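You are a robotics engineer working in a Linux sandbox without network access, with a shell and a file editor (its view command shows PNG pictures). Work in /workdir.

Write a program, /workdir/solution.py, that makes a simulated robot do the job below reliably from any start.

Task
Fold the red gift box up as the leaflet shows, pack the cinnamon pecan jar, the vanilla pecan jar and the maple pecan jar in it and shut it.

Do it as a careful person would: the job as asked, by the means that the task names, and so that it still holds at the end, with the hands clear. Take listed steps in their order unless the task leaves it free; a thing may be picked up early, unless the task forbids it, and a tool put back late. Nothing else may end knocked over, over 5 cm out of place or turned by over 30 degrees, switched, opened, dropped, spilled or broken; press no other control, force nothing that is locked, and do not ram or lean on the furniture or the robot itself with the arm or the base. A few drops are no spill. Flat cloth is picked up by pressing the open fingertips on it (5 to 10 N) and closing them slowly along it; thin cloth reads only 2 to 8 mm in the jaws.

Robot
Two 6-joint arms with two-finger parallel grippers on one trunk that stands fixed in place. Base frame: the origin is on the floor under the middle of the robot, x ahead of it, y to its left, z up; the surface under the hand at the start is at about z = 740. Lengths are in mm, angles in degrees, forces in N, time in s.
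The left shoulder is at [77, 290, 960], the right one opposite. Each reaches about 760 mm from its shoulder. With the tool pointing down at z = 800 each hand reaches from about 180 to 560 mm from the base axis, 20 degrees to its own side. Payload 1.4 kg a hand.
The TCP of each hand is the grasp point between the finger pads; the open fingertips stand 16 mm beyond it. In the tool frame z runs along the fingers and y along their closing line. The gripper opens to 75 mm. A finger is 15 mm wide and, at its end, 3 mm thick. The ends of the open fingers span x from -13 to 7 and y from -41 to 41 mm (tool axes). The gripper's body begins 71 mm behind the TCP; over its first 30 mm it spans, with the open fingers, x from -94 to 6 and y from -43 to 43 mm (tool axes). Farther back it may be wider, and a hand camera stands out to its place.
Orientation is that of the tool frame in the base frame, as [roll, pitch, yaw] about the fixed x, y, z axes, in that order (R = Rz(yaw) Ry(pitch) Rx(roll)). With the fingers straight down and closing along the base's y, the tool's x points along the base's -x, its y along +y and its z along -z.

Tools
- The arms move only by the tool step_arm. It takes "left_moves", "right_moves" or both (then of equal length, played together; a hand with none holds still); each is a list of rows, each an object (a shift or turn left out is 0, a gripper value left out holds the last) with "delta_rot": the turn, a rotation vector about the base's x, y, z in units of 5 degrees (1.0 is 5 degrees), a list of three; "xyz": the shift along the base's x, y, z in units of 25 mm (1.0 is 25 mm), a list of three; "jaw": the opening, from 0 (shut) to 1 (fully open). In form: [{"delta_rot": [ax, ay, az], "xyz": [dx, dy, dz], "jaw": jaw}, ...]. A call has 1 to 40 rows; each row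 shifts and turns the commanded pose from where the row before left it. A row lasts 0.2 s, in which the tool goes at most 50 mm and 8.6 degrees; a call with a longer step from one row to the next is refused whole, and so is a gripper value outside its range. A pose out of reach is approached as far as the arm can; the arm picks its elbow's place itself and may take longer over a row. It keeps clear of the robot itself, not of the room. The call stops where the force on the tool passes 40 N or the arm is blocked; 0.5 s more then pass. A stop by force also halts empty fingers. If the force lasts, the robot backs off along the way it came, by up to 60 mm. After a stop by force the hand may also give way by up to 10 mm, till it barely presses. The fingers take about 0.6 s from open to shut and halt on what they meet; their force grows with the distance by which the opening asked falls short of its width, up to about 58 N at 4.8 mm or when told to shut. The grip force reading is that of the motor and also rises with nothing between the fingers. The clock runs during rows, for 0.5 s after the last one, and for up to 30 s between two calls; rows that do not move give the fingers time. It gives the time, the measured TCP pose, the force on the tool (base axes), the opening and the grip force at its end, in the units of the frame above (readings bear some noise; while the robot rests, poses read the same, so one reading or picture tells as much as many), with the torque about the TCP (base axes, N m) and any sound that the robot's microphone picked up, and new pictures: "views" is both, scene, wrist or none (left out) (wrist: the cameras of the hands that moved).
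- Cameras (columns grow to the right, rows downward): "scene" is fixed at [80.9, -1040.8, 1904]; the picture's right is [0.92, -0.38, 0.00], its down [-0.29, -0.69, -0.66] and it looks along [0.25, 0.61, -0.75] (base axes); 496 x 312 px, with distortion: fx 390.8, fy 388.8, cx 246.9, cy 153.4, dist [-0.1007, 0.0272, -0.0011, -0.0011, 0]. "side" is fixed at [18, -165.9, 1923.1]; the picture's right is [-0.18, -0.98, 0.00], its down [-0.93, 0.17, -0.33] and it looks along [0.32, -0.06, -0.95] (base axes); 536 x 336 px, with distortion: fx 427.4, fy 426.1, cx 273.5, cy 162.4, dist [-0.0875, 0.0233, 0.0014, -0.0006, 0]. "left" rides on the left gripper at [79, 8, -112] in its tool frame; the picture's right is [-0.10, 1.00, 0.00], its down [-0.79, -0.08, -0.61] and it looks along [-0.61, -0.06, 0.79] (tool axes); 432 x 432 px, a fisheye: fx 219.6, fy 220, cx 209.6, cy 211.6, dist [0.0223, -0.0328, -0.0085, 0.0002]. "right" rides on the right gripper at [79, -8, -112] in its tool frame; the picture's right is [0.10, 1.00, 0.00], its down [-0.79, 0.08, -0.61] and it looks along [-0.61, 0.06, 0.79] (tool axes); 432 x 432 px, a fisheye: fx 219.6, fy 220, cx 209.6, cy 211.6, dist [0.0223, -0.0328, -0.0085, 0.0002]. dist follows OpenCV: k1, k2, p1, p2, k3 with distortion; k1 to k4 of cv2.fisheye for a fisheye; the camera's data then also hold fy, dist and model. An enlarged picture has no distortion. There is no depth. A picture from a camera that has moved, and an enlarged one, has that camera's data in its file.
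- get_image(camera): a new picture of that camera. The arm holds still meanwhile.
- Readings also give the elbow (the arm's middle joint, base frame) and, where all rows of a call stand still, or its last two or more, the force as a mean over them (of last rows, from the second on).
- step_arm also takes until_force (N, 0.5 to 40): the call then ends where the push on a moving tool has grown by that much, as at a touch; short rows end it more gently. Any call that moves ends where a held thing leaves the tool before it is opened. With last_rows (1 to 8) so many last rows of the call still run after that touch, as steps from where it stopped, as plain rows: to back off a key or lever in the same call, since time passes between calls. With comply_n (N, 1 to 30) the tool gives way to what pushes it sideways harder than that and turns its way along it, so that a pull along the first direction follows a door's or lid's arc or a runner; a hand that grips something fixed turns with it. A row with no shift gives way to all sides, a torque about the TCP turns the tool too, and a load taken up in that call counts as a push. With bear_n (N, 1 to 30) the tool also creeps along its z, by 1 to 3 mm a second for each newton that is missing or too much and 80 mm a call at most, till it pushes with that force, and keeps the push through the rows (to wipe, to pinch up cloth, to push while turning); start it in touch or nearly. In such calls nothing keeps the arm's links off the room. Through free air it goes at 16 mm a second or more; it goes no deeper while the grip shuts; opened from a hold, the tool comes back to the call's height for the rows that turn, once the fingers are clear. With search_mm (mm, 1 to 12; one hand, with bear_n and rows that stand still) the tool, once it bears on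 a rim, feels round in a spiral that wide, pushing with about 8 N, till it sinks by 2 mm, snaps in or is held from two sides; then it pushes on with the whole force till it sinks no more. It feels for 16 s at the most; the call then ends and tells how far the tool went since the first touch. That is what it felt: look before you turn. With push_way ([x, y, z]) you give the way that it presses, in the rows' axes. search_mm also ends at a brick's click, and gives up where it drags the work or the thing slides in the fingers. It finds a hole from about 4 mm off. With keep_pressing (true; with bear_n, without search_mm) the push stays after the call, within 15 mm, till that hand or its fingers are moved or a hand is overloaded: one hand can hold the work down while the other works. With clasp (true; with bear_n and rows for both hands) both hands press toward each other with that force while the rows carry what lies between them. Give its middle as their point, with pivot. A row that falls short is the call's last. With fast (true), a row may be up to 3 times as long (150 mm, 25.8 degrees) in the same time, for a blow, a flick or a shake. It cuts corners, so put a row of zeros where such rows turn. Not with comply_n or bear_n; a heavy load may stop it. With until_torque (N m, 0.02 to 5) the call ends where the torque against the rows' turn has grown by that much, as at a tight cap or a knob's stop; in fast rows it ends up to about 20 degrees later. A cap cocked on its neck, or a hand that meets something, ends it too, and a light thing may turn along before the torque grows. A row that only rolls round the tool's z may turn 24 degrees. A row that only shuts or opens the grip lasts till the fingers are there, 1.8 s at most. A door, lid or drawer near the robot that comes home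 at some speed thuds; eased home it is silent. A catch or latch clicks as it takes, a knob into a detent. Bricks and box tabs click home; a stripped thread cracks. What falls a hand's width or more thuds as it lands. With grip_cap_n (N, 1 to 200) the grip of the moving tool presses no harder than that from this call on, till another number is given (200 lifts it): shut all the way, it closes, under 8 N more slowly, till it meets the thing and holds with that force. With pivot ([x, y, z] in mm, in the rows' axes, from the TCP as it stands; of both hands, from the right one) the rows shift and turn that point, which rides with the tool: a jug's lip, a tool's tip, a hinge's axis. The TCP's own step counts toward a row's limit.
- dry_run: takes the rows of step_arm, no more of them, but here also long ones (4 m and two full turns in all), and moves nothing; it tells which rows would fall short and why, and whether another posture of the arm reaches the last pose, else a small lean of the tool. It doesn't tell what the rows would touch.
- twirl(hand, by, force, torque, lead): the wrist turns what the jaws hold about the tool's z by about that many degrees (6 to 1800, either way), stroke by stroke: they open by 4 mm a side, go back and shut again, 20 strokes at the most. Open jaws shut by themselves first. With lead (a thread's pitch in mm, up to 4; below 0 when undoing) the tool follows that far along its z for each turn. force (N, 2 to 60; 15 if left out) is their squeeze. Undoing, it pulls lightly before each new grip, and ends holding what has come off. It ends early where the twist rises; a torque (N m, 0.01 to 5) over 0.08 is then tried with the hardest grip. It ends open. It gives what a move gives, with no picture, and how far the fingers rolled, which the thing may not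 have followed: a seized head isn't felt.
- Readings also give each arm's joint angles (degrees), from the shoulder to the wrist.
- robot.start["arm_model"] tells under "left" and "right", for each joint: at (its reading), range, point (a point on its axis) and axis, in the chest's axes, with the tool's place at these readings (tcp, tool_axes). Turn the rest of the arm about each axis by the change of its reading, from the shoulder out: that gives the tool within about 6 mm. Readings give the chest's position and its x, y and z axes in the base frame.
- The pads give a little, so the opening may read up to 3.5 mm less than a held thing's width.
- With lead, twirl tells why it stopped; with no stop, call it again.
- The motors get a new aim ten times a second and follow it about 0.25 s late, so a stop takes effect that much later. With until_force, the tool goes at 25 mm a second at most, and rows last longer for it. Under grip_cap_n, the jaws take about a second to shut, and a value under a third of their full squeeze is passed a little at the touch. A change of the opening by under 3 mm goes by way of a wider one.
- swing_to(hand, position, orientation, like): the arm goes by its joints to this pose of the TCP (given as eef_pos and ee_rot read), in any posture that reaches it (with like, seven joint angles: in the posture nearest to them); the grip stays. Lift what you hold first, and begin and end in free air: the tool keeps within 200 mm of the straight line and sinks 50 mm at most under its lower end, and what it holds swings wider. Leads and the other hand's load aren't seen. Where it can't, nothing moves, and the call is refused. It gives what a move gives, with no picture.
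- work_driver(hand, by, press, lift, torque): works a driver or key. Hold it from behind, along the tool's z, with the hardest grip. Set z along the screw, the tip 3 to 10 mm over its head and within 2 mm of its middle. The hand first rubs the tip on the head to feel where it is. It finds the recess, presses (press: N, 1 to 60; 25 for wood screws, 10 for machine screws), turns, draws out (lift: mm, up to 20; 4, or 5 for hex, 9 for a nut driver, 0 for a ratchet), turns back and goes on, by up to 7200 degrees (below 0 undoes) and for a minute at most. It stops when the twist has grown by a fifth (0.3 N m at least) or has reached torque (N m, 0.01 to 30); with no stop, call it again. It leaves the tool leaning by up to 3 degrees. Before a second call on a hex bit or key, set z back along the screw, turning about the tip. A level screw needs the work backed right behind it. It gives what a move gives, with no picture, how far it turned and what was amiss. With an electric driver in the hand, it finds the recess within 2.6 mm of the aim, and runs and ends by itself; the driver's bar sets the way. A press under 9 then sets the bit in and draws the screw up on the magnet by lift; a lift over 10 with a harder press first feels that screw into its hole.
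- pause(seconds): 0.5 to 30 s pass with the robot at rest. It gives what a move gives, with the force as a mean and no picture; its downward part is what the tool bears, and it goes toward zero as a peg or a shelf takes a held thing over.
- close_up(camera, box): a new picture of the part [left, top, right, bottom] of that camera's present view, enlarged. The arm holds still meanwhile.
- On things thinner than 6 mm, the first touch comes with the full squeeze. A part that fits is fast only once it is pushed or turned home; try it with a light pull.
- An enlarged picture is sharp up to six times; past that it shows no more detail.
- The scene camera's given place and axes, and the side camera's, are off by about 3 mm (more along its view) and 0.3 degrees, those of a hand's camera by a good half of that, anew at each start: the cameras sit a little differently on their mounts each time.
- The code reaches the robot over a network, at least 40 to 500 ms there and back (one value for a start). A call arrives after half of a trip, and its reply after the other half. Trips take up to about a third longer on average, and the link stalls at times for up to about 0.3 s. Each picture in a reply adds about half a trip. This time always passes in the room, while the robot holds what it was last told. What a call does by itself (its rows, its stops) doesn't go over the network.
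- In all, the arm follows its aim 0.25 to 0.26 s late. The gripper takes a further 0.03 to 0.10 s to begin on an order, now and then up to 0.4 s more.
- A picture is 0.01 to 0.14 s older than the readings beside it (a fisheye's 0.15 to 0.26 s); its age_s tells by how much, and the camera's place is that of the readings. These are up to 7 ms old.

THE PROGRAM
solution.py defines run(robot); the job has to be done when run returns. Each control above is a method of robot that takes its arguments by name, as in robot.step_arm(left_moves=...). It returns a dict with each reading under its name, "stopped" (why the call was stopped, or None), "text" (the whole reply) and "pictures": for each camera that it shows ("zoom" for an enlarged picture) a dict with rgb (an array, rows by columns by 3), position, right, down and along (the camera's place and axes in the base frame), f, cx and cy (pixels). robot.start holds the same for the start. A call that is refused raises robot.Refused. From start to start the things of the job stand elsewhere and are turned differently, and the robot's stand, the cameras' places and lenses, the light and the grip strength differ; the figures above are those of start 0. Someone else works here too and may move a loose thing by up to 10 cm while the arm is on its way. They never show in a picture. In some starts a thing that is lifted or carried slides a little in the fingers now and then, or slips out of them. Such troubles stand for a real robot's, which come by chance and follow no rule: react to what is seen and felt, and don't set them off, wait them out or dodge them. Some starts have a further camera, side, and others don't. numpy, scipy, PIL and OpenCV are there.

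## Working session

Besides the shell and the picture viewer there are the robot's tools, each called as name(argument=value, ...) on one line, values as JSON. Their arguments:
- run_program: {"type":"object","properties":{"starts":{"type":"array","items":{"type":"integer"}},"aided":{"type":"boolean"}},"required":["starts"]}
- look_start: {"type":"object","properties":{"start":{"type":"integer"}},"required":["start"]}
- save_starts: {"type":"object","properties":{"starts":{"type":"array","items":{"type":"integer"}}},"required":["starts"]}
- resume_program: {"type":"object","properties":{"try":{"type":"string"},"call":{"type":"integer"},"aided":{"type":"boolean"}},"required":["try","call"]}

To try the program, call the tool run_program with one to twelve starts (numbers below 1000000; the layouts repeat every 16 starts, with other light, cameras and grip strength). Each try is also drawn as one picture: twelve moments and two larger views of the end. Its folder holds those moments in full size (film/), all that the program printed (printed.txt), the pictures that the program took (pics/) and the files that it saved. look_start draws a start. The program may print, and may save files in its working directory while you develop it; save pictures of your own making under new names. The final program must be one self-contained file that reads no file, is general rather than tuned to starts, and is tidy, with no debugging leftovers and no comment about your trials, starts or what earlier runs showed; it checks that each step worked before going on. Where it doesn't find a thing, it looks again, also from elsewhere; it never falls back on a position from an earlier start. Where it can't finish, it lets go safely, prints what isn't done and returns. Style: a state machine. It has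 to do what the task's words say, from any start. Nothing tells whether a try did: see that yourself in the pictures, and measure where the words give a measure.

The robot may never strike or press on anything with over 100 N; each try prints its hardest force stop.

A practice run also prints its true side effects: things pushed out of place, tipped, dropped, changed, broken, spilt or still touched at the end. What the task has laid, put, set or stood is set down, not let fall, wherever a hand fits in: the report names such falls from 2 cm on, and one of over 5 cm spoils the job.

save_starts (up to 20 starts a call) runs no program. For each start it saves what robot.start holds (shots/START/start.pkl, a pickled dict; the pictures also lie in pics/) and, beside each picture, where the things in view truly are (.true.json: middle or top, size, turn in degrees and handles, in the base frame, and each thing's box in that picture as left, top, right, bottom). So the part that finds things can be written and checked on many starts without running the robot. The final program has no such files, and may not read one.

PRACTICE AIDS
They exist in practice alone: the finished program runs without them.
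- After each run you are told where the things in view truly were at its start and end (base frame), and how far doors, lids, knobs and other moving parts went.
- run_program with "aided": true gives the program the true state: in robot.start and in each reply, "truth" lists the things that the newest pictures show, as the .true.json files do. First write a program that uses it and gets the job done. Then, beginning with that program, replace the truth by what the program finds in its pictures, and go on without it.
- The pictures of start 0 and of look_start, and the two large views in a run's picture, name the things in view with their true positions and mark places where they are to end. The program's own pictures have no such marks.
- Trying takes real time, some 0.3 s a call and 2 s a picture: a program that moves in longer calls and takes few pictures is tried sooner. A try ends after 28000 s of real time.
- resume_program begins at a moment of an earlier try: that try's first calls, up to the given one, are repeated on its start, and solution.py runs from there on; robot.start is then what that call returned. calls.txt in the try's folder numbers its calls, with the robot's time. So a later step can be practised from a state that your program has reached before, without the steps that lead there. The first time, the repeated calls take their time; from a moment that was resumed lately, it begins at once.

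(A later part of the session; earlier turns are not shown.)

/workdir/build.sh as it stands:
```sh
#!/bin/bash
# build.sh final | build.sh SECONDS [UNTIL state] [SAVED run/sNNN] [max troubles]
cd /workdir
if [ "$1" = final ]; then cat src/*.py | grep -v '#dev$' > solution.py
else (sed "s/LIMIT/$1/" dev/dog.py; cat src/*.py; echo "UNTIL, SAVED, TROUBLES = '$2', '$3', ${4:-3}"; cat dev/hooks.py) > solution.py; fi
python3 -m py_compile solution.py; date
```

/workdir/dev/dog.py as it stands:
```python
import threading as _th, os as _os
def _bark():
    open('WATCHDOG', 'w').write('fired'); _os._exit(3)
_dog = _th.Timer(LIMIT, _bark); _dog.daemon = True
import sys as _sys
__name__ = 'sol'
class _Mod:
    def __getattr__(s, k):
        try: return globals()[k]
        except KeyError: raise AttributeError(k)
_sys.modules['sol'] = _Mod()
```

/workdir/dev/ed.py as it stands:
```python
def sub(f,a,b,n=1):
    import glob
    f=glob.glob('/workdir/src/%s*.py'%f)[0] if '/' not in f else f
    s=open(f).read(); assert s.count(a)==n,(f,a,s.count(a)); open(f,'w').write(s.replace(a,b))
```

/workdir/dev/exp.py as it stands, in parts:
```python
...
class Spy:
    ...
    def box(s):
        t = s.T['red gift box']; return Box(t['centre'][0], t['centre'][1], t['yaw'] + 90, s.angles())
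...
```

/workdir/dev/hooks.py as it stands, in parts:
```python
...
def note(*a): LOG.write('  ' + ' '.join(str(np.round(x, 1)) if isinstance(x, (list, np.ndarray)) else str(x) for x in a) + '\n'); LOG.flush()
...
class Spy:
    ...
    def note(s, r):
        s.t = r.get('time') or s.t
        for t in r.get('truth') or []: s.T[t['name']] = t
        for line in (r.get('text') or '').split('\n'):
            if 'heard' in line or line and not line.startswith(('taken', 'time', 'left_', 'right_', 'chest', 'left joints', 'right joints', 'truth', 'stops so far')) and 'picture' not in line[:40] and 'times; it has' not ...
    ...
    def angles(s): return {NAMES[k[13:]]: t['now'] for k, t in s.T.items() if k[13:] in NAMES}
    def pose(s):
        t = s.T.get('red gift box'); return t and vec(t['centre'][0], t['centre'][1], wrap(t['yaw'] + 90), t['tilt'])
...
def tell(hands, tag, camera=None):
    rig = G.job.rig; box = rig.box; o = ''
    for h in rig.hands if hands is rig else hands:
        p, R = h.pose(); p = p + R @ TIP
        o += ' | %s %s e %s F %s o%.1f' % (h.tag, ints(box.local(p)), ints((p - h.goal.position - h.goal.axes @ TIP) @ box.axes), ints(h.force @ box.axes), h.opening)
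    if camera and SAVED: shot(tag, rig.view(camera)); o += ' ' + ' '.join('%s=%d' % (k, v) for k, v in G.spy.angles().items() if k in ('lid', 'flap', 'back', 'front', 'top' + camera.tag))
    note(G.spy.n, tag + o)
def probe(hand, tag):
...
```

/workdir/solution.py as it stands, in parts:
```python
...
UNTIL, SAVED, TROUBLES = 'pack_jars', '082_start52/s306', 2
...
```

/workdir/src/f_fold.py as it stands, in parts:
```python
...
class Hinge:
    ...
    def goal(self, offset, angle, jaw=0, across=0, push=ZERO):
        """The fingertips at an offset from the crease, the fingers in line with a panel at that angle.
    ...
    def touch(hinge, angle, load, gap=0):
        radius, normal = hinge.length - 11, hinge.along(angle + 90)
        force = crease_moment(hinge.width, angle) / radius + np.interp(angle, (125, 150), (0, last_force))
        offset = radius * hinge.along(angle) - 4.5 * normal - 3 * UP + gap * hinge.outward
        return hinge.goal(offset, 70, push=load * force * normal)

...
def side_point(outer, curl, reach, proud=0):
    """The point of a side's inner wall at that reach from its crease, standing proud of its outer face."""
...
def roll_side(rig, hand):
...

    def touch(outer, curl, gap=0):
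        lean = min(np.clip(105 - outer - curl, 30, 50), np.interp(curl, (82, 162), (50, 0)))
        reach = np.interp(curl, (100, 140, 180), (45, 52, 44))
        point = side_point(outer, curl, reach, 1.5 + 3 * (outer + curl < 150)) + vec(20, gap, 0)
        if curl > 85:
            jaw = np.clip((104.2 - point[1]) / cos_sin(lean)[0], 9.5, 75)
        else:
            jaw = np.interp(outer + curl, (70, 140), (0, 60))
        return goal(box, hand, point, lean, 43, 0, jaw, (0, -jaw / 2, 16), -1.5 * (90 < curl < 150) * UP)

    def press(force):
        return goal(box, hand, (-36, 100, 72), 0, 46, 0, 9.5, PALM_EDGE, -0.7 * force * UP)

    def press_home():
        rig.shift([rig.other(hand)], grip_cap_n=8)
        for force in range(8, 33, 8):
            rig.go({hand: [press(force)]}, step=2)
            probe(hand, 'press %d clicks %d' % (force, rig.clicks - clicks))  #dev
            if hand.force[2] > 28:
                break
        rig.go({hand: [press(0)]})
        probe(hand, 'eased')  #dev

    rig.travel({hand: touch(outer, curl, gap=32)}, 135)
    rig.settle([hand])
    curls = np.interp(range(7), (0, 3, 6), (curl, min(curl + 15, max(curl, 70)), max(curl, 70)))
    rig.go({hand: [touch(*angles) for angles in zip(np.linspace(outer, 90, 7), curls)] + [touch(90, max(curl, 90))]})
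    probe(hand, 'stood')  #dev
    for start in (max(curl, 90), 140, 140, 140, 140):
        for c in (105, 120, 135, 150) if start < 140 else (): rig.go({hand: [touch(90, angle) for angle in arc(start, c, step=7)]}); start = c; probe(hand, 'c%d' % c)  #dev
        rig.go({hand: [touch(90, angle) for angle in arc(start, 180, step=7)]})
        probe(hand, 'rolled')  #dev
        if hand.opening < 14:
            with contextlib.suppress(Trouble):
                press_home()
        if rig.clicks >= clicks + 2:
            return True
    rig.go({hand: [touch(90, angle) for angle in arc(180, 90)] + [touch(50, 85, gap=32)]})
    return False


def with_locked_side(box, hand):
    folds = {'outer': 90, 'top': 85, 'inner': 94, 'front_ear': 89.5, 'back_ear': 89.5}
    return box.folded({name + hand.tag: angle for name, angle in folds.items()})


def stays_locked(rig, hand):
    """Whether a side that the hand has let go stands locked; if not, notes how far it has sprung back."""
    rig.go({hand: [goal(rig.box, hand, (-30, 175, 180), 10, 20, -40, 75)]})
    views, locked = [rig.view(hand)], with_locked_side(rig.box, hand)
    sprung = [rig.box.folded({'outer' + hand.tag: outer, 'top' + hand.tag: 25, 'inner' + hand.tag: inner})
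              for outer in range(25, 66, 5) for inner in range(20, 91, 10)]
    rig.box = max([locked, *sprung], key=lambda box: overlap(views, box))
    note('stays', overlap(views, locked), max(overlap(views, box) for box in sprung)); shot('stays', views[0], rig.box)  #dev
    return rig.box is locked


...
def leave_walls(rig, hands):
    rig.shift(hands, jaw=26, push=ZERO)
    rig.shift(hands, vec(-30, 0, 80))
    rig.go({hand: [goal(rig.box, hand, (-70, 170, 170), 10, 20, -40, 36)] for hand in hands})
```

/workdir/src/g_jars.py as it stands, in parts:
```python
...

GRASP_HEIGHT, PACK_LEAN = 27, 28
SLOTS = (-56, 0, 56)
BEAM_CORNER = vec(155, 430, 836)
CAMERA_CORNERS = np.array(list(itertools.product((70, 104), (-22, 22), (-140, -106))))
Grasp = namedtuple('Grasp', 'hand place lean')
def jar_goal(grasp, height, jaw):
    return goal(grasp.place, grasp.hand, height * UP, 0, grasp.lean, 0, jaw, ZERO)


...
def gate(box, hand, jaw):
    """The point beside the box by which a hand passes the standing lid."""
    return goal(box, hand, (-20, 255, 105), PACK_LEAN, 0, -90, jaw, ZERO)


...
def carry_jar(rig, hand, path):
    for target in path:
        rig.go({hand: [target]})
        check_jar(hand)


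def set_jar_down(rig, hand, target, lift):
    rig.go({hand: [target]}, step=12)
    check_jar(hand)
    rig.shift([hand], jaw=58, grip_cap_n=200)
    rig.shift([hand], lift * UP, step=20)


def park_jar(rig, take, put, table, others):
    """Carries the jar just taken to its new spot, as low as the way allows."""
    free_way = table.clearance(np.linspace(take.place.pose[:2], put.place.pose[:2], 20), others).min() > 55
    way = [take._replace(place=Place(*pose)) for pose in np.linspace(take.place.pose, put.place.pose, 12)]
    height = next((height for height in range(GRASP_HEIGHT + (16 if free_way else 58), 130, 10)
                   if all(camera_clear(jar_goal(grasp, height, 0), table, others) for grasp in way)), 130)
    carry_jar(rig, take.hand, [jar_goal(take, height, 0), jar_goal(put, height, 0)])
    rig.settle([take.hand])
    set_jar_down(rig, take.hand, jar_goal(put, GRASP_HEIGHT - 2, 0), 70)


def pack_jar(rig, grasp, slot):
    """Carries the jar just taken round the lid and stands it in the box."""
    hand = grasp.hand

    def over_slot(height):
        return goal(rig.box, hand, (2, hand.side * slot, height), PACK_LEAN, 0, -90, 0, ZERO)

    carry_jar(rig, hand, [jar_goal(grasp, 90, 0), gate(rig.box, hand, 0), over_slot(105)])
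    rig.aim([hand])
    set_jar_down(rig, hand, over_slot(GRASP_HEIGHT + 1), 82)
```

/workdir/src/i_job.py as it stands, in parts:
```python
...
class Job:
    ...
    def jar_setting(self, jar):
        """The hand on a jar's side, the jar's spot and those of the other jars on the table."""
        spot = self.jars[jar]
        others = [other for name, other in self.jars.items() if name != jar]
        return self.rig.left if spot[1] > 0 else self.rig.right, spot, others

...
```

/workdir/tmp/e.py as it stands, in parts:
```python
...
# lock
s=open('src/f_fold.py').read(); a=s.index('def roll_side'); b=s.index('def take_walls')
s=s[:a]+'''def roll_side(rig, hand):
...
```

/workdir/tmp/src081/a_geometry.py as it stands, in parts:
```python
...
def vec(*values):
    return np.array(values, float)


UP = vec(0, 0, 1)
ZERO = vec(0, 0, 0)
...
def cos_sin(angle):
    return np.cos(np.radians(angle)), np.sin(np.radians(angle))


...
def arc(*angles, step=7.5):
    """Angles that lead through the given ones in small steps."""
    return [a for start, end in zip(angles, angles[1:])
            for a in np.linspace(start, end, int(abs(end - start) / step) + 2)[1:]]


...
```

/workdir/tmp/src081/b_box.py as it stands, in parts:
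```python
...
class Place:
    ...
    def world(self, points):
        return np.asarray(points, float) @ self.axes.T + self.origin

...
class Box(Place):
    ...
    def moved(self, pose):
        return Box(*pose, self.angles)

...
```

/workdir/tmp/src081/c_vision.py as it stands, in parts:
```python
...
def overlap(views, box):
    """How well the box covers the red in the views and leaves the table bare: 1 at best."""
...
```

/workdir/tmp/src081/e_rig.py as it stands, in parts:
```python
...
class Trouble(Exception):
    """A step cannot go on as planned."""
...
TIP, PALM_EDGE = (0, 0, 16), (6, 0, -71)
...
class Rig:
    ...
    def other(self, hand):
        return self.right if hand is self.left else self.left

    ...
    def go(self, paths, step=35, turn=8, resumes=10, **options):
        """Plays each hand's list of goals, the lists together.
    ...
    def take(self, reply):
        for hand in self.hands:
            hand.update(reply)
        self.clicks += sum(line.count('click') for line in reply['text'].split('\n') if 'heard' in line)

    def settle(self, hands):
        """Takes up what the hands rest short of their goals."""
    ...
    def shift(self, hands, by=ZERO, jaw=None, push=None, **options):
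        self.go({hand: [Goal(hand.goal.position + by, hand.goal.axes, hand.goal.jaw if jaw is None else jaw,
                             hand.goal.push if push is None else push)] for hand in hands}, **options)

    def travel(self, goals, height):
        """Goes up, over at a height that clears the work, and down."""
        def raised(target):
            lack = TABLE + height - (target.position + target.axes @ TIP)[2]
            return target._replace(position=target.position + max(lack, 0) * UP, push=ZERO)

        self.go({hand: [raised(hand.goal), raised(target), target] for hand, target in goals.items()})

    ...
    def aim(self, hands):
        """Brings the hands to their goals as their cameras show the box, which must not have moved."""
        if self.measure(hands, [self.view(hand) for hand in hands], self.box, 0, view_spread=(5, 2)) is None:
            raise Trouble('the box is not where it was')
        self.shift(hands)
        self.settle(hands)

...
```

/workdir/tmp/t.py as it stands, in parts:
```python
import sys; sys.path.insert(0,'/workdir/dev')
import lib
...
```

```bash
cd /workdir && python3 - <<'E'
import sys,re; sys.path.insert(0,'/workdir/dev')
from ed import sub
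s=open('src/f_fold.py').read()
a=s.index("    def touch(outer, curl, gap=0):"); b=s.index("def with_locked_side")
s=s[:a]+'''    def touch(outer, curl, gap=0):
        lean = min(np.clip(105 - outer - curl, 30, 50), np.interp(curl, (82, 162), (50, 0)))
        reach = np.interp(curl, (100, 140, 180), (45, 52, 44))
        point = side_point(outer, curl, reach, 1.5 + 3 * (outer + curl < 150))
        if curl > 85:
            cos, sin = cos_sin(outer)
            jaw = np.clip(((104.2 - point[1]) * sin + point[2] * cos) / cos_sin(outer + lean)[1], 9.5, 75)
        else:
            jaw = np.interp(outer + curl, (70, 140), (0, 60))
        return goal(box, hand, point + (20, gap, 0), lean, 43, 0, jaw, (0, -jaw / 2, 16), -1.5 * (90 < curl < 150) * UP)

    def press(force):
        return goal(box, hand, (-36, 100, 72), 0, 46, 0, 9.5, PALM_EDGE, -0.7 * force * UP)

    def press_home():
        for force in range(8, 33, 8):
            rig.go({hand: [press(force)]}, step=2)
            tell([hand], 'press %d clicks %d' % (force, rig.clicks - clicks))  #dev
            if rig.clicks >= clicks + 2 or hand.force[2] > 28:
                break
        rig.go({hand: [press(0)]})

    rig.travel({hand: touch(outer, curl, gap=32)}, 135)
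    rig.settle([hand])
    curls = np.interp(range(7), (0, 3, 6), (curl, min(curl + 15, max(curl, 70)), max(curl, 70)))
    rig.go({hand: [touch(*angles) for angles in zip(np.linspace(outer, 90, 7), curls)] + [touch(90, max(curl, 90))]},
           grip_cap_n=200)
    probe(hand, 'stood')  #dev
    for start in [max(curl, 90)] + [140] * 7:
        if np.linalg.norm(hand.pose()[0] - hand.goal.position) > 25:
            raise Trouble('the fingers are caught on the side wall')
        rig.go({hand: [touch(90, angle) for angle in arc(start, 180, step=7)]})
        probe(hand, 'rolled')  #dev
        if SAVED and curl < 60: break  #dev
        if hand.opening < (24 if start == 140 else 14):
            with contextlib.suppress(Trouble):
                press_home()
        if rig.clicks >= clicks + 2:
            return True
        rig.shift([rig.other(hand)], grip_cap_n=12)
    rig.go({hand: [touch(90, angle) for angle in arc(180, 100)] + [touch(65, 95), touch(45, 90, gap=32)]})
    return False


'''+s[b:]
open('src/f_fold.py','w').write(s)
sub('f', """    rig.shift(hands, jaw=26, push=ZERO)""", """    rig.shift(hands, jaw=26, push=ZERO, grip_cap_n=200)""")
sub('f', """    rig.go({hand: [goal(rig.box, hand, (-30, 175, 180), 10, 20, -40, 75)]})
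    views, locked""", """    rig.go({hand: [goal(rig.box, hand, (-30, 175, 180), 10, 20, -40, 75)]})
    views, locked""")
sub('f', "note('stays', overlap(views, locked),", "note('stays', rig.box['outer' + hand.tag], rig.box['inner' + hand.tag], G.spy.angles().get('outer' + hand.tag), G.spy.angles().get('inner' + hand.tag), overlap(views, locked),")
# jars
sub('g', "(-20, 255, 105), PACK_LEAN", "(-20, 255, CARRY_HEIGHT), PACK_LEAN")
sub('g', "GRASP_HEIGHT, PACK_LEAN = 27, 28", "GRASP_HEIGHT, CARRY_HEIGHT, PACK_LEAN = 27, 130, 28")
sub('g', '''    """Carries the jar just taken round the lid and stands it in the box."""''', '''    """Carries the jar just taken round the lid and stands it in the box; takes it back if the box has moved."""''')
sub('g', """    carry_jar(rig, hand, [jar_goal(grasp, 90, 0), gate(rig.box, hand, 0), over_slot(105)])
    rig.aim([hand])
""", """    way = [jar_goal(grasp, 105, 0), gate(rig.box, hand, 0), over_slot(CARRY_HEIGHT), over_slot(105)]
    carry_jar(rig, hand, way)
    try:
        rig.aim([hand])
    except Trouble:
        carry_jar(rig, hand, way[-2::-1])
        set_jar_down(rig, hand, jar_goal(grasp, GRASP_HEIGHT, 0), 70)
        raise
""")
sub('g', "(16 if free_way else 58)", "(20 if free_way else 70)")
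sub('i', '''        """The hand on a jar's side, the jar's spot and those of the other jars on the table."""
        spot = self.jars[jar]
        others = [other for name, other in self.jars.items() if name != jar]
''', '''        """The hand on a jar's side, the jar's spot, and the spots that the other jars and the standing box take."""
        spot = self.jars[jar]
        others = [other for name, other in self.jars.items() if name != jar]
        if self.locked:
            others.extend(self.rig.box.world(BOX_SPOTS)[:, :2])
''')
sub('g', "SLOTS = (-56, 0, 56)\n", "SLOTS = (-56, 0, 56)\nBOX_SPOTS = [(x, y, 0) for x in (-42, 0, 42) for y in range(-88, 89, 44)] + [(70, 130, 0), (70, -130, 0)]\n")
E
./build.sh 900 pack_jars 082_start52/s306 0
```

```text
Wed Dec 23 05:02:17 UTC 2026
```

resume_program(try="082_start52", call=306, aided=true)

```text
start 52: the program ran to its end; ended at 561 s after 105 calls; force stops 0; side effects: gift box right side is still touched; gift box right roll is still touched; gift box right inner is still touched; gift box left side is still touched; gift box left inner is still touched; picture: runs/085_start52/film.png
truly, at the start (base frame, mm): red gift box middle [312.0, 64.0, 741.0], turned -91.0 degrees; cinnamon pecan jar middle [411.0, 401.0, 761.0], turned 44.0 degrees; red gift box inside top [316.0, 64.0, 743.0], turned -91.0 degrees; vanilla pecan jar middle [394.0, 294.0, 761.0], turned -68.0 degrees; maple pecan jar middle [328.0, -422.0, 761.0], turned -39.0 degrees; red gift box left outer wall middle [315.0, 200.0, 741.0], turned to -0.0 degrees (shut 90.0, open 0.0); red gift box left wall top middle [316.0, 236.0, 741.0], turned to 0.0 degrees (shut 90.0, open 0.0); red gift box left inner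 wall middle [316.0, 271.0, 741.0], turned to 0.0 degrees (shut 90.0, open 0.0); red gift box left back ear middle [402.0, 187.0, 741.0], turned to 0.0 degrees (shut 90.0, open 0.0); red gift box right outer wall middle [309.0, -72.0, 741.0], turned to -0.0 degrees (shut 90.0, open 0.0); red gift box right front ear middle [222.0, -59.0, 741.0], turned to -0.0 degrees (shut 90.0, open 0.0); red gift box right wall top middle [308.0, -108.0, 741.0], turned to 0.0 degrees (shut 90.0, open 0.0); red gift box left front ear middle [227.0, 191.0, 741.0], turned to -0.0 degrees (shut 90.0, open 0.0); red gift box right inner wall middle [307.0, -143.0, 741.0], turned to 0.0 degrees (shut 90.0, open 0.0); red gift box right back ear middle [397.0, -63.0, 741.0], turned to 0.0 degrees (shut 90.0, open 0.0); red gift box left lid wing middle [491.0, 176.0, 741.0], turned to 0.0 degrees (shut 90.0, open 0.0)
truly, at the end (base frame, mm): red gift box middle [445.0, 12.0, 742.0], turned -84.0 degrees; cinnamon pecan jar middle [403.0, 455.0, 761.0], turned 54.0 degrees; red gift box inside top [449.0, 13.0, 744.0], turned -84.0 degrees; vanilla pecan jar middle [511.0, 355.0, 761.0], turned -58.0 degrees; maple pecan jar middle [328.0, -422.0, 761.0], turned -39.0 degrees; red gift box right inner wall middle [456.0, -93.0, 814.0], turned to 71.3 degrees (shut 90.0, open 0.0); red gift box left front ear middle [404.0, 108.0, 774.0], turned to 90.0 degrees (shut 90.0, open 0.0); red gift box right wall top middle [459.0, -124.0, 801.0], turned to 30.6 degrees (shut 90.0, open 0.0); red gift box left wall top middle [435.0, 111.0, 809.0], turned to 78.1 degrees (shut 90.0, open 0.0); red gift box left inner wall middle [435.0, 108.0, 777.0], turned to 102.2 degrees (shut 90.0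, open 0.0); red gift box left outer wall middle [434.0, 115.0, 776.0], turned to 90.4 degrees (shut 90.0, open 0.0); red gift box right outer wall middle [457.0, -107.0, 770.0], turned to 59.6 degrees (shut 90.0, open 0.0); red gift box right back ear middle [490.0, -86.0, 775.0], turned to 85.1 degrees (shut 90.0, open 0.0); red gift box right front ear middle [424.0, -91.0, 772.0], turned to 87.9 degrees (shut 90.0, open 0.0); red gift box right lid wing middle [528.0, -97.0, 860.0], turned to 0.5 degrees (shut 90.0, open 0.0); red gift box left back ear middle [470.0, 115.0, 777.0], turned to 90.1 degrees (shut 90.0, open 0.0)
truly, parts that move: red gift box left outer wall turns from 90 (shut) to 0 (open) degrees: -0 at the start, -0 to 90.5 on the way, 90.4 at the end; red gift box left wall top turns from 90 (shut) to 0 (open) degrees: 0 at the start, -1 to 81.3 on the way, 78.1 at the end; red gift box left inner wall turns from 90 (shut) to 0 (open) degrees: 0 at the start, 0 to 126.5 on the way, 102.2 at the end; red gift box left back ear turns from 90 (shut) to 0 (open) degrees: 0 at the start, 0 to 93 on the way, 90.1 at the end; red gift box right outer wall turns from 90 (shut) to 0 (open) degrees: -0 at the start, -0 to 90.5 on the way, 59.6 at the end; red gift box right front ear turns from 90 (shut) to 0 (open) degrees: -0 at the start, -0 to 90.2 on the way, 87.9 at the end; red gift box right wall top turns from 90 (shut) to 0 (open) degrees: 0 at the start, 0 to 57.1 on the way, 30.6 at the end; red gift box left front ear turns from 90 (shut) to 0 (open) degrees: -0 at the start, -0 to 90.1 on the way, 90 at the end
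```

```bash
cd /workdir; cut -c1-150 runs/085*/log.txt | grep -v "held thing\|press 8\|press 16\|press 24" | sed 's/ @[-0-9,]*//; s/outer.=90 //' | tail -n +8 | head -40
```

```text
  335 stood topL=29 innerL=57 | L 25,78,64 e 5,-1,6 F 0,1,4 o58.9
  338 rolled topL=51 innerL=126 | L 25,97,26 e 5,-2,4 F 2,0,0 o10.7
  stays 50 80 None 69.1 0.8913248467703914 0.9573314474304573
  346 stood outerL=80 topL=29 innerL=89 | L 24,82,44 e 4,3,-2 F -3,1,2 o58.6
  349 rolled topL=54 innerL=125 | L 27,98,25 e 7,-2,3 F 2,-2,0 o9.8
  354 press 32 clicks 0 | L 23,100,9 e -8,0,-7 F 1,-1,24 o9.2
  359 rolled topL=58 innerL=120 | L 25,98,23 e 5,-2,1 F -2,1,0 o9.7
  364 press 32 clicks 0 | L 21,101,8 e -10,1,-8 F -2,-3,24 o9.4
  369 rolled topL=62 innerL=117 | L 25,97,25 e 5,-3,2 F 2,-3,0 o8.7
   > 370 heard: click, click
  377 look 422,0,-5 err -5,1,-1 L372/0.97(1,0,1) R272/0.85(-1,0,1) front=92 back=82
# 377 lock_left t=520 real=155
# 377 lock_right t=520 real=155
  380 aim  err -5,1,-1 L163/0.98(-1,1,-2) 
  387 look 426,-2,0 err -6,4,0 L124/0.99(0,1,-1) R299/0.86(-2,2,-1) 
  393 stood topR=24 innerR=66 | R 21,-79,61 e 1,0,3 F 0,-2,3 o59.3
  399 rolled front=91 topR=57 innerR=121 | R 18,-99,21 e -2,0,-1 F 2,0,0 o12.3
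  stays 45 70 None 68.9 0.7315918985424948 0.8080636002271436
  408 stood outerR=60 topR=31 innerR=71 | R 45,-90,72 e 25,-11,18 F -5,-9,14 o58.5
  !! locking the right wall: the fingers are caught on the side wall
# 408 lock_right t=560 real=221
  411 trouble | L -19,113,54 e 4,11,0 F 0,3,2 o9.1 | R 45,-90,72 e 25,-11,18 F -5,-9,14 o58.5
# END stopped t=560 real=224 cpu=3
```

```bash
cd /workdir && python3 - <<'E'
import sys,re; sys.path.insert(0,'/workdir/dev')
from ed import sub
sub('f', """        point = side_point(outer, curl, reach, 1.5 + 3 * (outer + curl < 150))
        if curl > 85:
            cos, sin = cos_sin(outer)
            jaw = np.clip(((104.2 - point[1]) * sin + point[2] * cos) / cos_sin(outer + lean)[1], 9.5, 75)
        else:
            jaw = np.interp(outer + curl, (70, 140), (0, 60))
        return goal(box, hand, point + (20, gap, 0), lean, 43, 0, jaw, (0, -jaw / 2, 16), -1.5 * (90 < curl < 150) * UP)
""", """        point = side_point(outer, curl, reach, 1.5 + 3 * (outer + curl < 150)) + vec(20, gap, 0)
        if curl > 85:
            jaw = np.clip((104.2 - point[1]) / cos_sin(lean)[0], 9.5, 75)
        else:
            jaw = np.interp(outer + curl, (70, 140), (0, 60))
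        return goal(box, hand, point, lean, 43, 0, jaw, (0, -jaw / 2, 16), -1.5 * (90 < curl < 150) * UP)

    def prop(outer, gap=0):
        point = vec(20, 104.7 + gap, 0) + 50 * vec(0, *cos_sin(outer))
        return goal(box, hand, point, np.interp(outer, (50, 90), (50, 30)), 43, 0, 60, (0, 30, 16))
""")
sub('f', """    rig.travel({hand: touch(outer, curl, gap=32)}, 135)
    rig.settle([hand])
    curls = np.interp(range(7), (0, 3, 6), (curl, min(curl + 15, max(curl, 70)), max(curl, 70)))
    rig.go({hand: [touch(*angles) for angles in zip(np.linspace(outer, 90, 7), curls)] + [touch(90, max(curl, 90))]},
           grip_cap_n=200)
""", """    if curl > 85:
        ready, rising = prop(outer, gap=28), [prop(angle) for angle in arc(outer, 90)]
    else:
        curls = np.interp(range(7), (0, 3, 6), (curl, min(curl + 15, max(curl, 70)), max(curl, 70)))
        ready, rising = touch(outer, curl, gap=32), [touch(*angles) for angles in zip(np.linspace(outer, 90, 7), curls)]
    rig.travel({hand: ready}, 135)
    rig.settle([hand])
    rig.go({hand: rising + [touch(90, max(curl, 90))]}, grip_cap_n=200)
""")
sub('f', "[touch(65, 95), touch(45, 90, gap=32)]", "[prop(85), prop(50), prop(45, gap=28)]")
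E
./build.sh 900 pack_jars 082_start52/s306 0; grep -n "STAGES *=" -A14 dev/fake.py | cut -c1-150 | tail -16
```

```text
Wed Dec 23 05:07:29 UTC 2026
80:STAGES = {'fpry': ('front_wall', {}, 2), 'fpush': ('front_wall', {'front': 52}, 1), 'twist': ('front_ears', S1, 1), 'epry': ('back_ears', S2, 4), '
81-Job.slide_to = Job.carry_to = lambda *a: False
82-S5 = {**S4, 'back': 83, 'front': 86, **both(outer=90, top=80, inner=99)}; S6 = {**S5, **both(wing=93)}
83-STAGES.update(wings=('fold_wings', S5, 2), flap=('shut_lid', S6, 1), tuck=('shut_lid', {**S6, 'flap': 55}, 1), press=('shut_lid', {**S6, 'flap': 80
84-def trial(stage, *pose):
85-    global FAKE, EAR_X
86-    FAKE = Fake(); job = Job(FAKE); state, angles, n = STAGES[stage]; job.rig.box = Box(*pose, angles); job.work = job.ear_place = Place(*pose); EA
87-    job.rig.watch(); FAKE.worst = {}; FAKE.n = 0
88-    for _ in range(n): getattr(job, state)()
89-    return FAKE
90-if __name__ == '__main__':
91-    xs, ys, yaws = (eval('[%s]' % a) for a in sys.argv[2:5])
92-    for st in sys.argv[1].split(','):
93-        for yaw in yaws:
94-            for x in xs:
```

resume_program(try="082_start52", call=306, aided=true)

```text
start 52: the program ran to its end; ended at 571 s after 111 calls; force stops 0; side effects: none; picture: runs/086_start52/film.png
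truly, at the start (base frame, mm): red gift box middle [312.0, 64.0, 741.0], turned -91.0 degrees; cinnamon pecan jar middle [411.0, 401.0, 761.0], turned 44.0 degrees; red gift box inside top [316.0, 64.0, 743.0], turned -91.0 degrees; vanilla pecan jar middle [394.0, 294.0, 761.0], turned -68.0 degrees; maple pecan jar middle [328.0, -422.0, 761.0], turned -39.0 degrees; red gift box left outer wall middle [315.0, 200.0, 741.0], turned to -0.0 degrees (shut 90.0, open 0.0); red gift box left wall top middle [316.0, 236.0, 741.0], turned to 0.0 degrees (shut 90.0, open 0.0); red gift box left inner wall middle [316.0, 271.0, 741.0], turned to 0.0 degrees (shut 90.0, open 0.0); red gift box left back ear middle [402.0, 187.0, 741.0], turned to 0.0 degrees (shut 90.0, open 0.0); red gift box right outer wall middle [309.0, -72.0, 741.0], turned to -0.0 degrees (shut 90.0, open 0.0); red gift box right front ear middle [222.0, -59.0, 741.0], turned to -0.0 degrees (shut 90.0, open 0.0); red gift box right wall top middle [308.0, -108.0, 741.0], turned to 0.0 degrees (shut 90.0, open 0.0); red gift box left front ear middle [227.0, 191.0, 741.0], turned to -0.0 degrees (shut 90.0, open 0.0); red gift box right inner wall middle [307.0, -143.0, 741.0], turned to 0.0 degrees (shut 90.0, open 0.0); red gift box right back ear middle [397.0, -63.0, 741.0], turned to 0.0 degrees (shut 90.0, open 0.0); red gift box left lid wing middle [491.0, 176.0, 741.0], turned to 0.0 degrees (shut 90.0, open 0.0)
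truly, at the end (base frame, mm): red gift box middle [435.0, -2.0, 741.0], turned -88.0 degrees; cinnamon pecan jar middle [403.0, 455.0, 761.0], turned 54.0 degrees; red gift box inside top [439.0, -2.0, 743.0], turned -88.0 degrees; vanilla pecan jar middle [511.0, 355.0, 761.0], turned -58.0 degrees; maple pecan jar middle [328.0, -422.0, 761.0], turned -39.0 degrees; red gift box left lid wing middle [502.0, 116.0, 861.0], turned to 0.2 degrees (shut 90.0, open 0.0); red gift box right lid wing middle [510.0, -116.0, 861.0], turned to 0.5 degrees (shut 90.0, open 0.0); red gift box tuck flap middle [517.0, 0.0, 944.0], turned to 0.0 degrees (shut 90.0, open 0.0); red gift box left wall top middle [432.0, 98.0, 807.0], turned to 76.2 degrees (shut 90.0, open 0.0); red gift box right wall top middle [438.0, -102.0, 807.0], turned to 79.9 degrees (shut 90.0, open 0.0); red gift box lid middle [506.0, 0.0, 861.0], turned to -0.6 degrees (shut 90.0, open 0.0); red gift box left inner wall middle [432.0, 94.0, 776.0], turned to 103.0 degrees (shut 90.0, open 0.0); red gift box left outer wall middle [431.0, 101.0, 774.0], turned to 89.7 degrees (shut 90.0, open 0.0); red gift box right outer wall middle [438.0, -106.0, 774.0], turned to 89.6 degrees (shut 90.0, open 0.0); red gift box right inner wall middle [438.0, -99.0, 776.0], turned to 99.3 degrees (shut 90.0, open 0.0); red gift box left front ear middle [401.0, 97.0, 772.0], turned to 89.5 degrees (shut 90.0, open 0.0)
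truly, parts that move: red gift box left outer wall turns from 90 (shut) to 0 (open) degrees: -0 at the start, -0 to 90.6 on the way, 89.7 at the end; red gift box left wall top turns from 90 (shut) to 0 (open) degrees: 0 at the start, -1 to 81.1 on the way, 76.2 at the end; red gift box left inner wall turns from 90 (shut) to 0 (open) degrees: 0 at the start, 0 to 126.3 on the way, 103 at the end; red gift box left back ear turns from 90 (shut) to 0 (open) degrees: 0 at the start, 0 to 92.1 on the way, 89.5 at the end; red gift box right outer wall turns from 90 (shut) to 0 (open) degrees: -0 at the start, -0 to 90.5 on the way, 89.6 at the end; red gift box right front ear turns from 90 (shut) to 0 (open) degrees: -0 at the start, -0 to 90.4 on the way, 89.5 at the end; red gift box right wall top turns from 90 (shut) to 0 (open) degrees: 0 at the start, 0 to 80.3 on the way, 79.9 at the end; red gift box left front ear turns from 90 (shut) to 0 (open) degrees: -0 at the start, -0 to 90.1 on the way, 89.5 at the end
```

```bash
cd /workdir; cut -c1-150 runs/086*/log.txt | grep -v "held thing\|press 8\|press 16\|press 24" | sed 's/ @[-0-9,]*//; s/outer.=90 //' | tail -n +8 | head -40
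```

```text
  337 stood topL=31 innerL=52 | L 24,77,65 e 4,-1,7 F -2,3,3 o58.6
  340 rolled outerL=91 topL=52 innerL=126 | L 26,97,26 e 6,-2,3 F 3,-1,0 o9.9
  stays 50 80 None 68.5 0.889098186955498 0.9587944431363316
  347 stood outerL=82 topL=30 innerL=86 | L 18,81,43 e -2,2,-2 F 1,1,3 o58.7
  350 rolled topL=54 innerL=124 | L 22,98,23 e 2,-2,1 F -1,0,1 o9.8
  356 press 32 clicks 0 | L 15,101,4 e -15,1,-12 F 0,-1,26 o9.3
  361 rolled topL=60 innerL=120 | L 18,98,21 e -2,-2,-1 F 3,-2,-4 o8.9
   > 365 heard: click, click
  365 press 32 clicks 2 | L 15,102,4 e -16,2,-12 F -3,-1,24 o9.3
  372 look 421,1,-3 err -4,2,0 L364/0.96(1,1,0) R273/0.86(-1,-1,1) front=91 back=82
# 372 lock_left t=514 real=190
# 372 lock_right t=514 real=190
  375 aim  err -4,2,0 L166/0.98(0,0,-1) 
  381 look 426,-2,0 err -3,4,0 L124/0.98(0,0,-1) R303/0.86(-1,2,-1) 
  388 stood topR=25 innerR=64 | R 28,-77,63 e 8,2,5 F -1,-3,4 o58.4
  392 rolled front=91 topR=58 innerR=121 | R 22,-97,21 e 2,3,-1 F 2,3,2 o9.9
  stays 45 80 None 68.3 0.7446442234123948 0.8037490436113236
  401 stood outerR=78 topR=34 innerR=85 | R 20,-82,45 e 0,-4,0 F 0,-1,3 o58.6
  404 rolled topR=53 innerR=121 | R 26,-93,30 e 6,7,8 F 0,2,2 o9.6
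  410 press 32 clicks 0 | R 21,-98,10 e -10,2,-6 F 6,6,21 o9.4
   > 411 heard: click, click
  417 look 432,0,2 err -3,2,0 L303/0.93(1,1,0) R321/0.84(-1,-1,1) front=91 back=83
# 417 lock_right t=570 real=329
# 417 pack_jars t=570 real=329
# END stopped t=570 real=329 cpu=3
```

```bash
cd /workdir && sed -i '/if SAVED and curl < 60: break/d' src/f_fold.py
./build.sh 3300 "" "" 8; cp -r src tmp/src087
```

```text
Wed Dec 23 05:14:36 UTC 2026
```

run_program(starts=[72,81,82,93,94,99,103,108,111,118,121,123], aided=true)

```text
start 72: the program ran to its end; ended at 791 s after 522 calls; force stops 0; side effects: none; picture: runs/087_start72/film.png
truly, at the start (base frame, mm): red gift box middle [329.0, -112.0, 741.0], turned -107.0 degrees; cinnamon pecan jar middle [442.0, 289.0, 761.0], turned 74.0 degrees; red gift box inside top [333.0, -113.0, 743.0], turned -107.0 degrees; vanilla pecan jar middle [510.0, 152.0, 761.0], turned -16.0 degrees; maple pecan jar middle [315.0, -424.0, 761.0], turned -19.0 degrees; red gift box front wall middle [245.0, -85.0, 741.0], turned to 0.0 degrees (shut 90.0, open 0.0); red gift box right outer wall middle [289.0, -241.0, 741.0], turned to -0.0 degrees (shut 90.0, open 0.0); large flame ring middle [305.0, 280.0, 749.0], turned -81.0 degrees; red gift box right front ear middle [209.0, -205.0, 741.0], turned to -0.0 degrees (shut 90.0, open 0.0); red gift box back wall middle [415.0, -138.0, 741.0], turned to -0.0 degrees (shut 90.0, open 0.0); red gift box right wall top middle [278.0, -276.0, 741.0], turned to 0.0 degrees (shut 90.0, open 0.0); red gift box right back ear middle [376.0, -257.0, 741.0], turned to 0.0 degrees (shut 90.0, open 0.0); red gift box right inner wall middle [268.0, -309.0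, 741.0], turned to 0.0 degrees (shut 90.0, open 0.0); red gift box left outer wall middle [370.0, 18.0, 741.0], turned to -0.0 degrees (shut 90.0, open 0.0); red gift box left front ear middle [283.0, 34.0, 741.0], turned to -0.0 degrees (shut 90.0, open 0.0); red gift box left back ear middle [450.0, -18.0, 741.0], turned to 0.0 degrees (shut 90.0, open 0.0)
truly, at the end (base frame, mm): red gift box middle [411.0, 26.0, 741.0], turned -91.0 degrees; cinnamon pecan jar middle [407.0, -29.0, 764.0], turned 7.0 degrees; red gift box inside top [415.0, 26.0, 743.0], turned -91.0 degrees; vanilla pecan jar middle [408.0, 22.0, 764.0], turned -64.0 degrees; maple pecan jar middle [408.0, 78.0, 764.0], turned 50.0 degrees; red gift box right wall top middle [410.0, -74.0, 807.0], turned to 77.4 degrees (shut 90.0, open 0.0); red gift box left wall top middle [413.0, 126.0, 807.0], turned to 84.0 degrees (shut 90.0, open 0.0); red gift box right lid wing middle [420.0, -65.0, 780.0], turned to 92.3 degrees (shut 90.0, open 0.0); red gift box right inner wall middle [410.0, -70.0, 776.0], turned to 101.8 degrees (shut 90.0, open 0.0); red gift box right outer wall middle [410.0, -77.0, 774.0], turned to 89.7 degrees (shut 90.0, open 0.0); red gift box right front ear middle [377.0, -73.0, 773.0], turned to 89.5 degrees (shut 90.0, open 0.0); red gift box right back ear middle [445.0, -75.0, 775.0], turned to 89.5 degrees (shut 90.0, open 0.0); red gift box left lid wing middle [423.0, 117.0, 780.0], turned to 92.6 degrees (shut 90.0, open 0.0); red gift box left outer wall middle [413.0, 130.0, 774.0], turned to 89.6 degrees (shut 90.0, open 0.0); red gift box left inner wall middle [413.0, 123.0, 775.0], turned to 95.3 degrees (shut 90.0, open 0.0); red gift box left front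 ear middle [381.0, 127.0, 773.0], turned to 89.5 degrees (shut 90.0, open 0.0)
truly, parts that move: red gift box front wall turns from 90 (shut) to 0 (open) degrees: 0 at the start, 0 to 162 on the way, 88.5 at the end; red gift box right outer wall turns from 90 (shut) to 0 (open) degrees: -0 at the start, -1.1 to 90.5 on the way, 89.7 at the end; red gift box right front ear turns from 90 (shut) to 0 (open) degrees: -0 at the start, -78.8 to 159.1 on the way, 89.5 at the end; red gift box back wall turns from 90 (shut) to 0 (open) degrees: -0 at the start, -0.4 to 91.4 on the way, 83.4 at the end; red gift box right wall top turns from 90 (shut) to 0 (open) degrees: 0 at the start, -0.6 to 80.6 on the way, 77.4 at the end; red gift box right back ear turns from 90 (shut) to 0 (open) degrees: 0 at the start, 0 to 172 on the way, 89.5 at the end; red gift box right inner wall turns from 90 (shut) to 0 (open) degrees: 0 at the start, -0.1 to 123.4 on the way, 101.8 at the end; red gift box left outer wall turns from 90 (shut) to 0 (open) degrees: -0 at the start, -0.2 to 90.5 on the way, 89.6 at the end

start 81: the program ran to its end; ended at 787 s after 574 calls; force stops 0; side effects: none; picture: runs/087_start81/film.png
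truly, at the start (base frame, mm): red gift box middle [404.0, -176.0, 741.0], turned -65.0 degrees; cinnamon pecan jar middle [677.0, 51.0, 761.0], turned -100.0 degrees; red gift box inside top [408.0, -174.0, 743.0], turned -65.0 degrees; vanilla pecan jar middle [485.0, 178.0, 761.0], turned 94.0 degrees; maple pecan jar middle [304.0, -457.0, 761.0], turned 18.0 degrees; red gift box front wall middle [324.0, -214.0, 741.0], turned to 0.0 degrees (shut 90.0, open 0.0); red gift box right front ear middle [378.0, -327.0, 741.0], turned to -0.0 degrees (shut 90.0, open 0.0); large flame ring middle [305.0, 230.0, 749.0], turned -81.0 degrees; red gift box left front ear middle [271.0, -101.0, 741.0], turned to -0.0 degrees (shut 90.0, open 0.0); red gift box right outer wall middle [462.0, -299.0, 741.0], turned to -0.0 degrees (shut 90.0, open 0.0); small flame ring middle [340.0, 693.0, 749.0], turned -90.0 degrees; red gift box right wall top middle [478.0, -331.0, 741.0], turned to 0.0 degrees (shut 90.0, open 0.0); red gift box left outer wall middle [346.0, -53.0, 741.0], turned to -0.0 degrees (shut 90.0, open 0.0); red gift box right inner wall middle [493.0, -363.0, 741.0], turned to 0.0 degrees (shut 90.0, open 0.0); red gift box back wall middle [485.0, -138.0, 741.0], turned to -0.0 degrees (shut 90.0, open 0.0); ramekin middle [445.0, -470.0, 763.0], turned -86.0 degrees
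truly, at the end (base frame, mm): red gift box middle [409.0, 18.0, 741.0], turned -92.0 degrees; cinnamon pecan jar middle [406.0, -36.0, 764.0], turned -161.0 degrees; red gift box inside top [413.0, 18.0, 743.0], turned -92.0 degrees; vanilla pecan jar middle [409.0, 16.0, 764.0], turned 34.0 degrees; maple pecan jar middle [407.0, 68.0, 764.0], turned 98.0 degrees; red gift box left wall top middle [412.0, 118.0, 807.0], turned to 77.0 degrees (shut 90.0, open 0.0); red gift box right wall top middle [405.0, -82.0, 807.0], turned to 77.8 degrees (shut 90.0, open 0.0); red gift box left lid wing middle [420.0, 109.0, 780.0], turned to 91.6 degrees (shut 90.0, open 0.0); red gift box left front ear middle [378.0, 119.0, 774.0], turned to 89.5 degrees (shut 90.0, open 0.0); red gift box left inner wall middle [411.0, 115.0, 776.0], turned to 102.2 degrees (shut 90.0, open 0.0); red gift box left outer wall middle [412.0, 122.0, 774.0], turned to 89.7 degrees (shut 90.0, open 0.0); red gift box right lid wing middle [414.0, -73.0, 780.0], turned to 91.6 degrees (shut 90.0, open 0.0); red gift box right inner wall middle [406.0, -78.0, 776.0], turned to 101.4 degrees (shut 90.0, open 0.0); red gift box right outer wall middle [405.0, -85.0, 774.0], turned to 89.7 degrees (shut 90.0, open 0.0); red gift box left back ear middle [446.0, 117.0, 775.0], turned to 89.5 degrees (shut 90.0, open 0.0); red gift box right front ear middle [372.0, -81.0, 774.0], turned to 89.5 degrees (shut 90.0, open 0.0)
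truly, parts that move: red gift box front wall turns from 90 (shut) to 0 (open) degrees: 0 at the start, 0 to 160.4 on the way, 86.2 at the end; red gift box right front ear turns from 90 (shut) to 0 (open) degrees: -0 at the start, -74.5 to 158.5 on the way, 89.5 at the end; red gift box left front ear turns from 90 (shut) to 0 (open) degrees: -0 at the start, -74.5 to 158.7 on the way, 89.5 at the end; red gift box right outer wall turns from 90 (shut) to 0 (open) degrees: -0 at the start, -0.2 to 90.5 on the way, 89.7 at the end; red gift box right wall top turns from 90 (shut) to 0 (open) degrees: 0 at the start, -2.1 to 82.2 on the way, 77.8 at the end; red gift box left outer wall turns from 90 (shut) to 0 (open) degrees: -0 at the start, -0.2 to 90.5 on the way, 89.7 at the end; red gift box right inner wall turns from 90 (shut) to 0 (open) degrees: 0 at the start, -0.1 to 123.3 on the way, 101.4 at the end; red gift box back wall turns from 90 (shut) to 0 (open) degrees: -0 at the start, -0.4 to 88 on the way, 84.9 at the end

start 82: the program ran to its end; ended at 790 s after 485 calls; force stops 0; side effects: none; picture: runs/087_start82/film.png
truly, at the start (base frame, mm): red gift box middle [456.0, -58.0, 741.0], turned -68.0 degrees; cinnamon pecan jar middle [566.0, 189.0, 761.0], turned -119.0 degrees; red gift box inside top [459.0, -57.0, 743.0], turned -68.0 degrees; vanilla pecan jar middle [601.0, 280.0, 761.0], turned 19.0 degrees; maple pecan jar middle [438.0, -367.0, 761.0], turned -153.0 degrees; red gift box front wall middle [373.0, -91.0, 741.0], turned to 0.0 degrees (shut 90.0, open 0.0); red gift box right front ear middle [420.0, -207.0, 741.0], turned to -0.0 degrees (shut 90.0, open 0.0); large flame ring middle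 [405.0, 330.0, 749.0], turned -81.0 degrees; red gift box left front ear middle [328.0, 26.0, 741.0], turned to -0.0 degrees (shut 90.0, open 0.0); red gift box right outer wall middle [506.0, -185.0, 741.0], turned to -0.0 degrees (shut 90.0, open 0.0); red gift box right wall top middle [519.0, -218.0, 741.0], turned to 0.0 degrees (shut 90.0, open 0.0); red gift box right inner wall middle [532.0, -251.0, 741.0], turned to 0.0 degrees (shut 90.0, open 0.0); small flame ring middle [440.0, 793.0, 749.0], turned -90.0 degrees; red gift box left outer wall middle [406.0, 68.0, 741.0], turned to -0.0 degrees (shut 90.0, open 0.0); small burner cap middle [363.0, 825.0, 747.0], turned -90.0 degrees; red gift box back wall middle [539.0, -26.0, 741.0], turned to -0.0 degrees (shut 90.0, open 0.0)
truly, at the end (base frame, mm): red gift box middle [413.0, 30.0, 741.0], turned -93.0 degrees; cinnamon pecan jar middle [402.0, -23.0, 764.0], turned 176.0 degrees; red gift box inside top [417.0, 30.0, 743.0], turned -93.0 degrees; vanilla pecan jar middle [406.0, 29.0, 764.0], turned -54.0 degrees; maple pecan jar middle [409.0, 86.0, 764.0], turned -78.0 degrees; red gift box left wall top middle [417.0, 130.0, 807.0], turned to 77.4 degrees (shut 90.0, open 0.0); red gift box right wall top middle [408.0, -70.0, 807.0], turned to 86.2 degrees (shut 90.0, open 0.0); red gift box left lid wing middle [423.0, 121.0, 780.0], turned to 91.4 degrees (shut 90.0, open 0.0); red gift box right lid wing middle [415.0, -61.0, 780.0], turned to 91.2 degrees (shut 90.0, open 0.0); red gift box left inner wall middle [417.0, 127.0, 776.0], turned to 101.8 degrees (shut 90.0, open 0.0); red gift box left outer wall middle [417.0, 134.0, 774.0], turned to 89.7 degrees (shut 90.0, open 0.0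); red gift box right outer wall middle [408.0, -73.0, 774.0], turned to 89.6 degrees (shut 90.0, open 0.0); red gift box left front ear middle [384.0, 132.0, 774.0], turned to 89.5 degrees (shut 90.0, open 0.0); red gift box right inner wall middle [408.0, -66.0, 775.0], turned to 93.2 degrees (shut 90.0, open 0.0); red gift box right back ear middle [441.0, -71.0, 774.0], turned to 89.5 degrees (shut 90.0, open 0.0); red gift box left back ear middle [450.0, 129.0, 774.0], turned to 89.5 degrees (shut 90.0, open 0.0)
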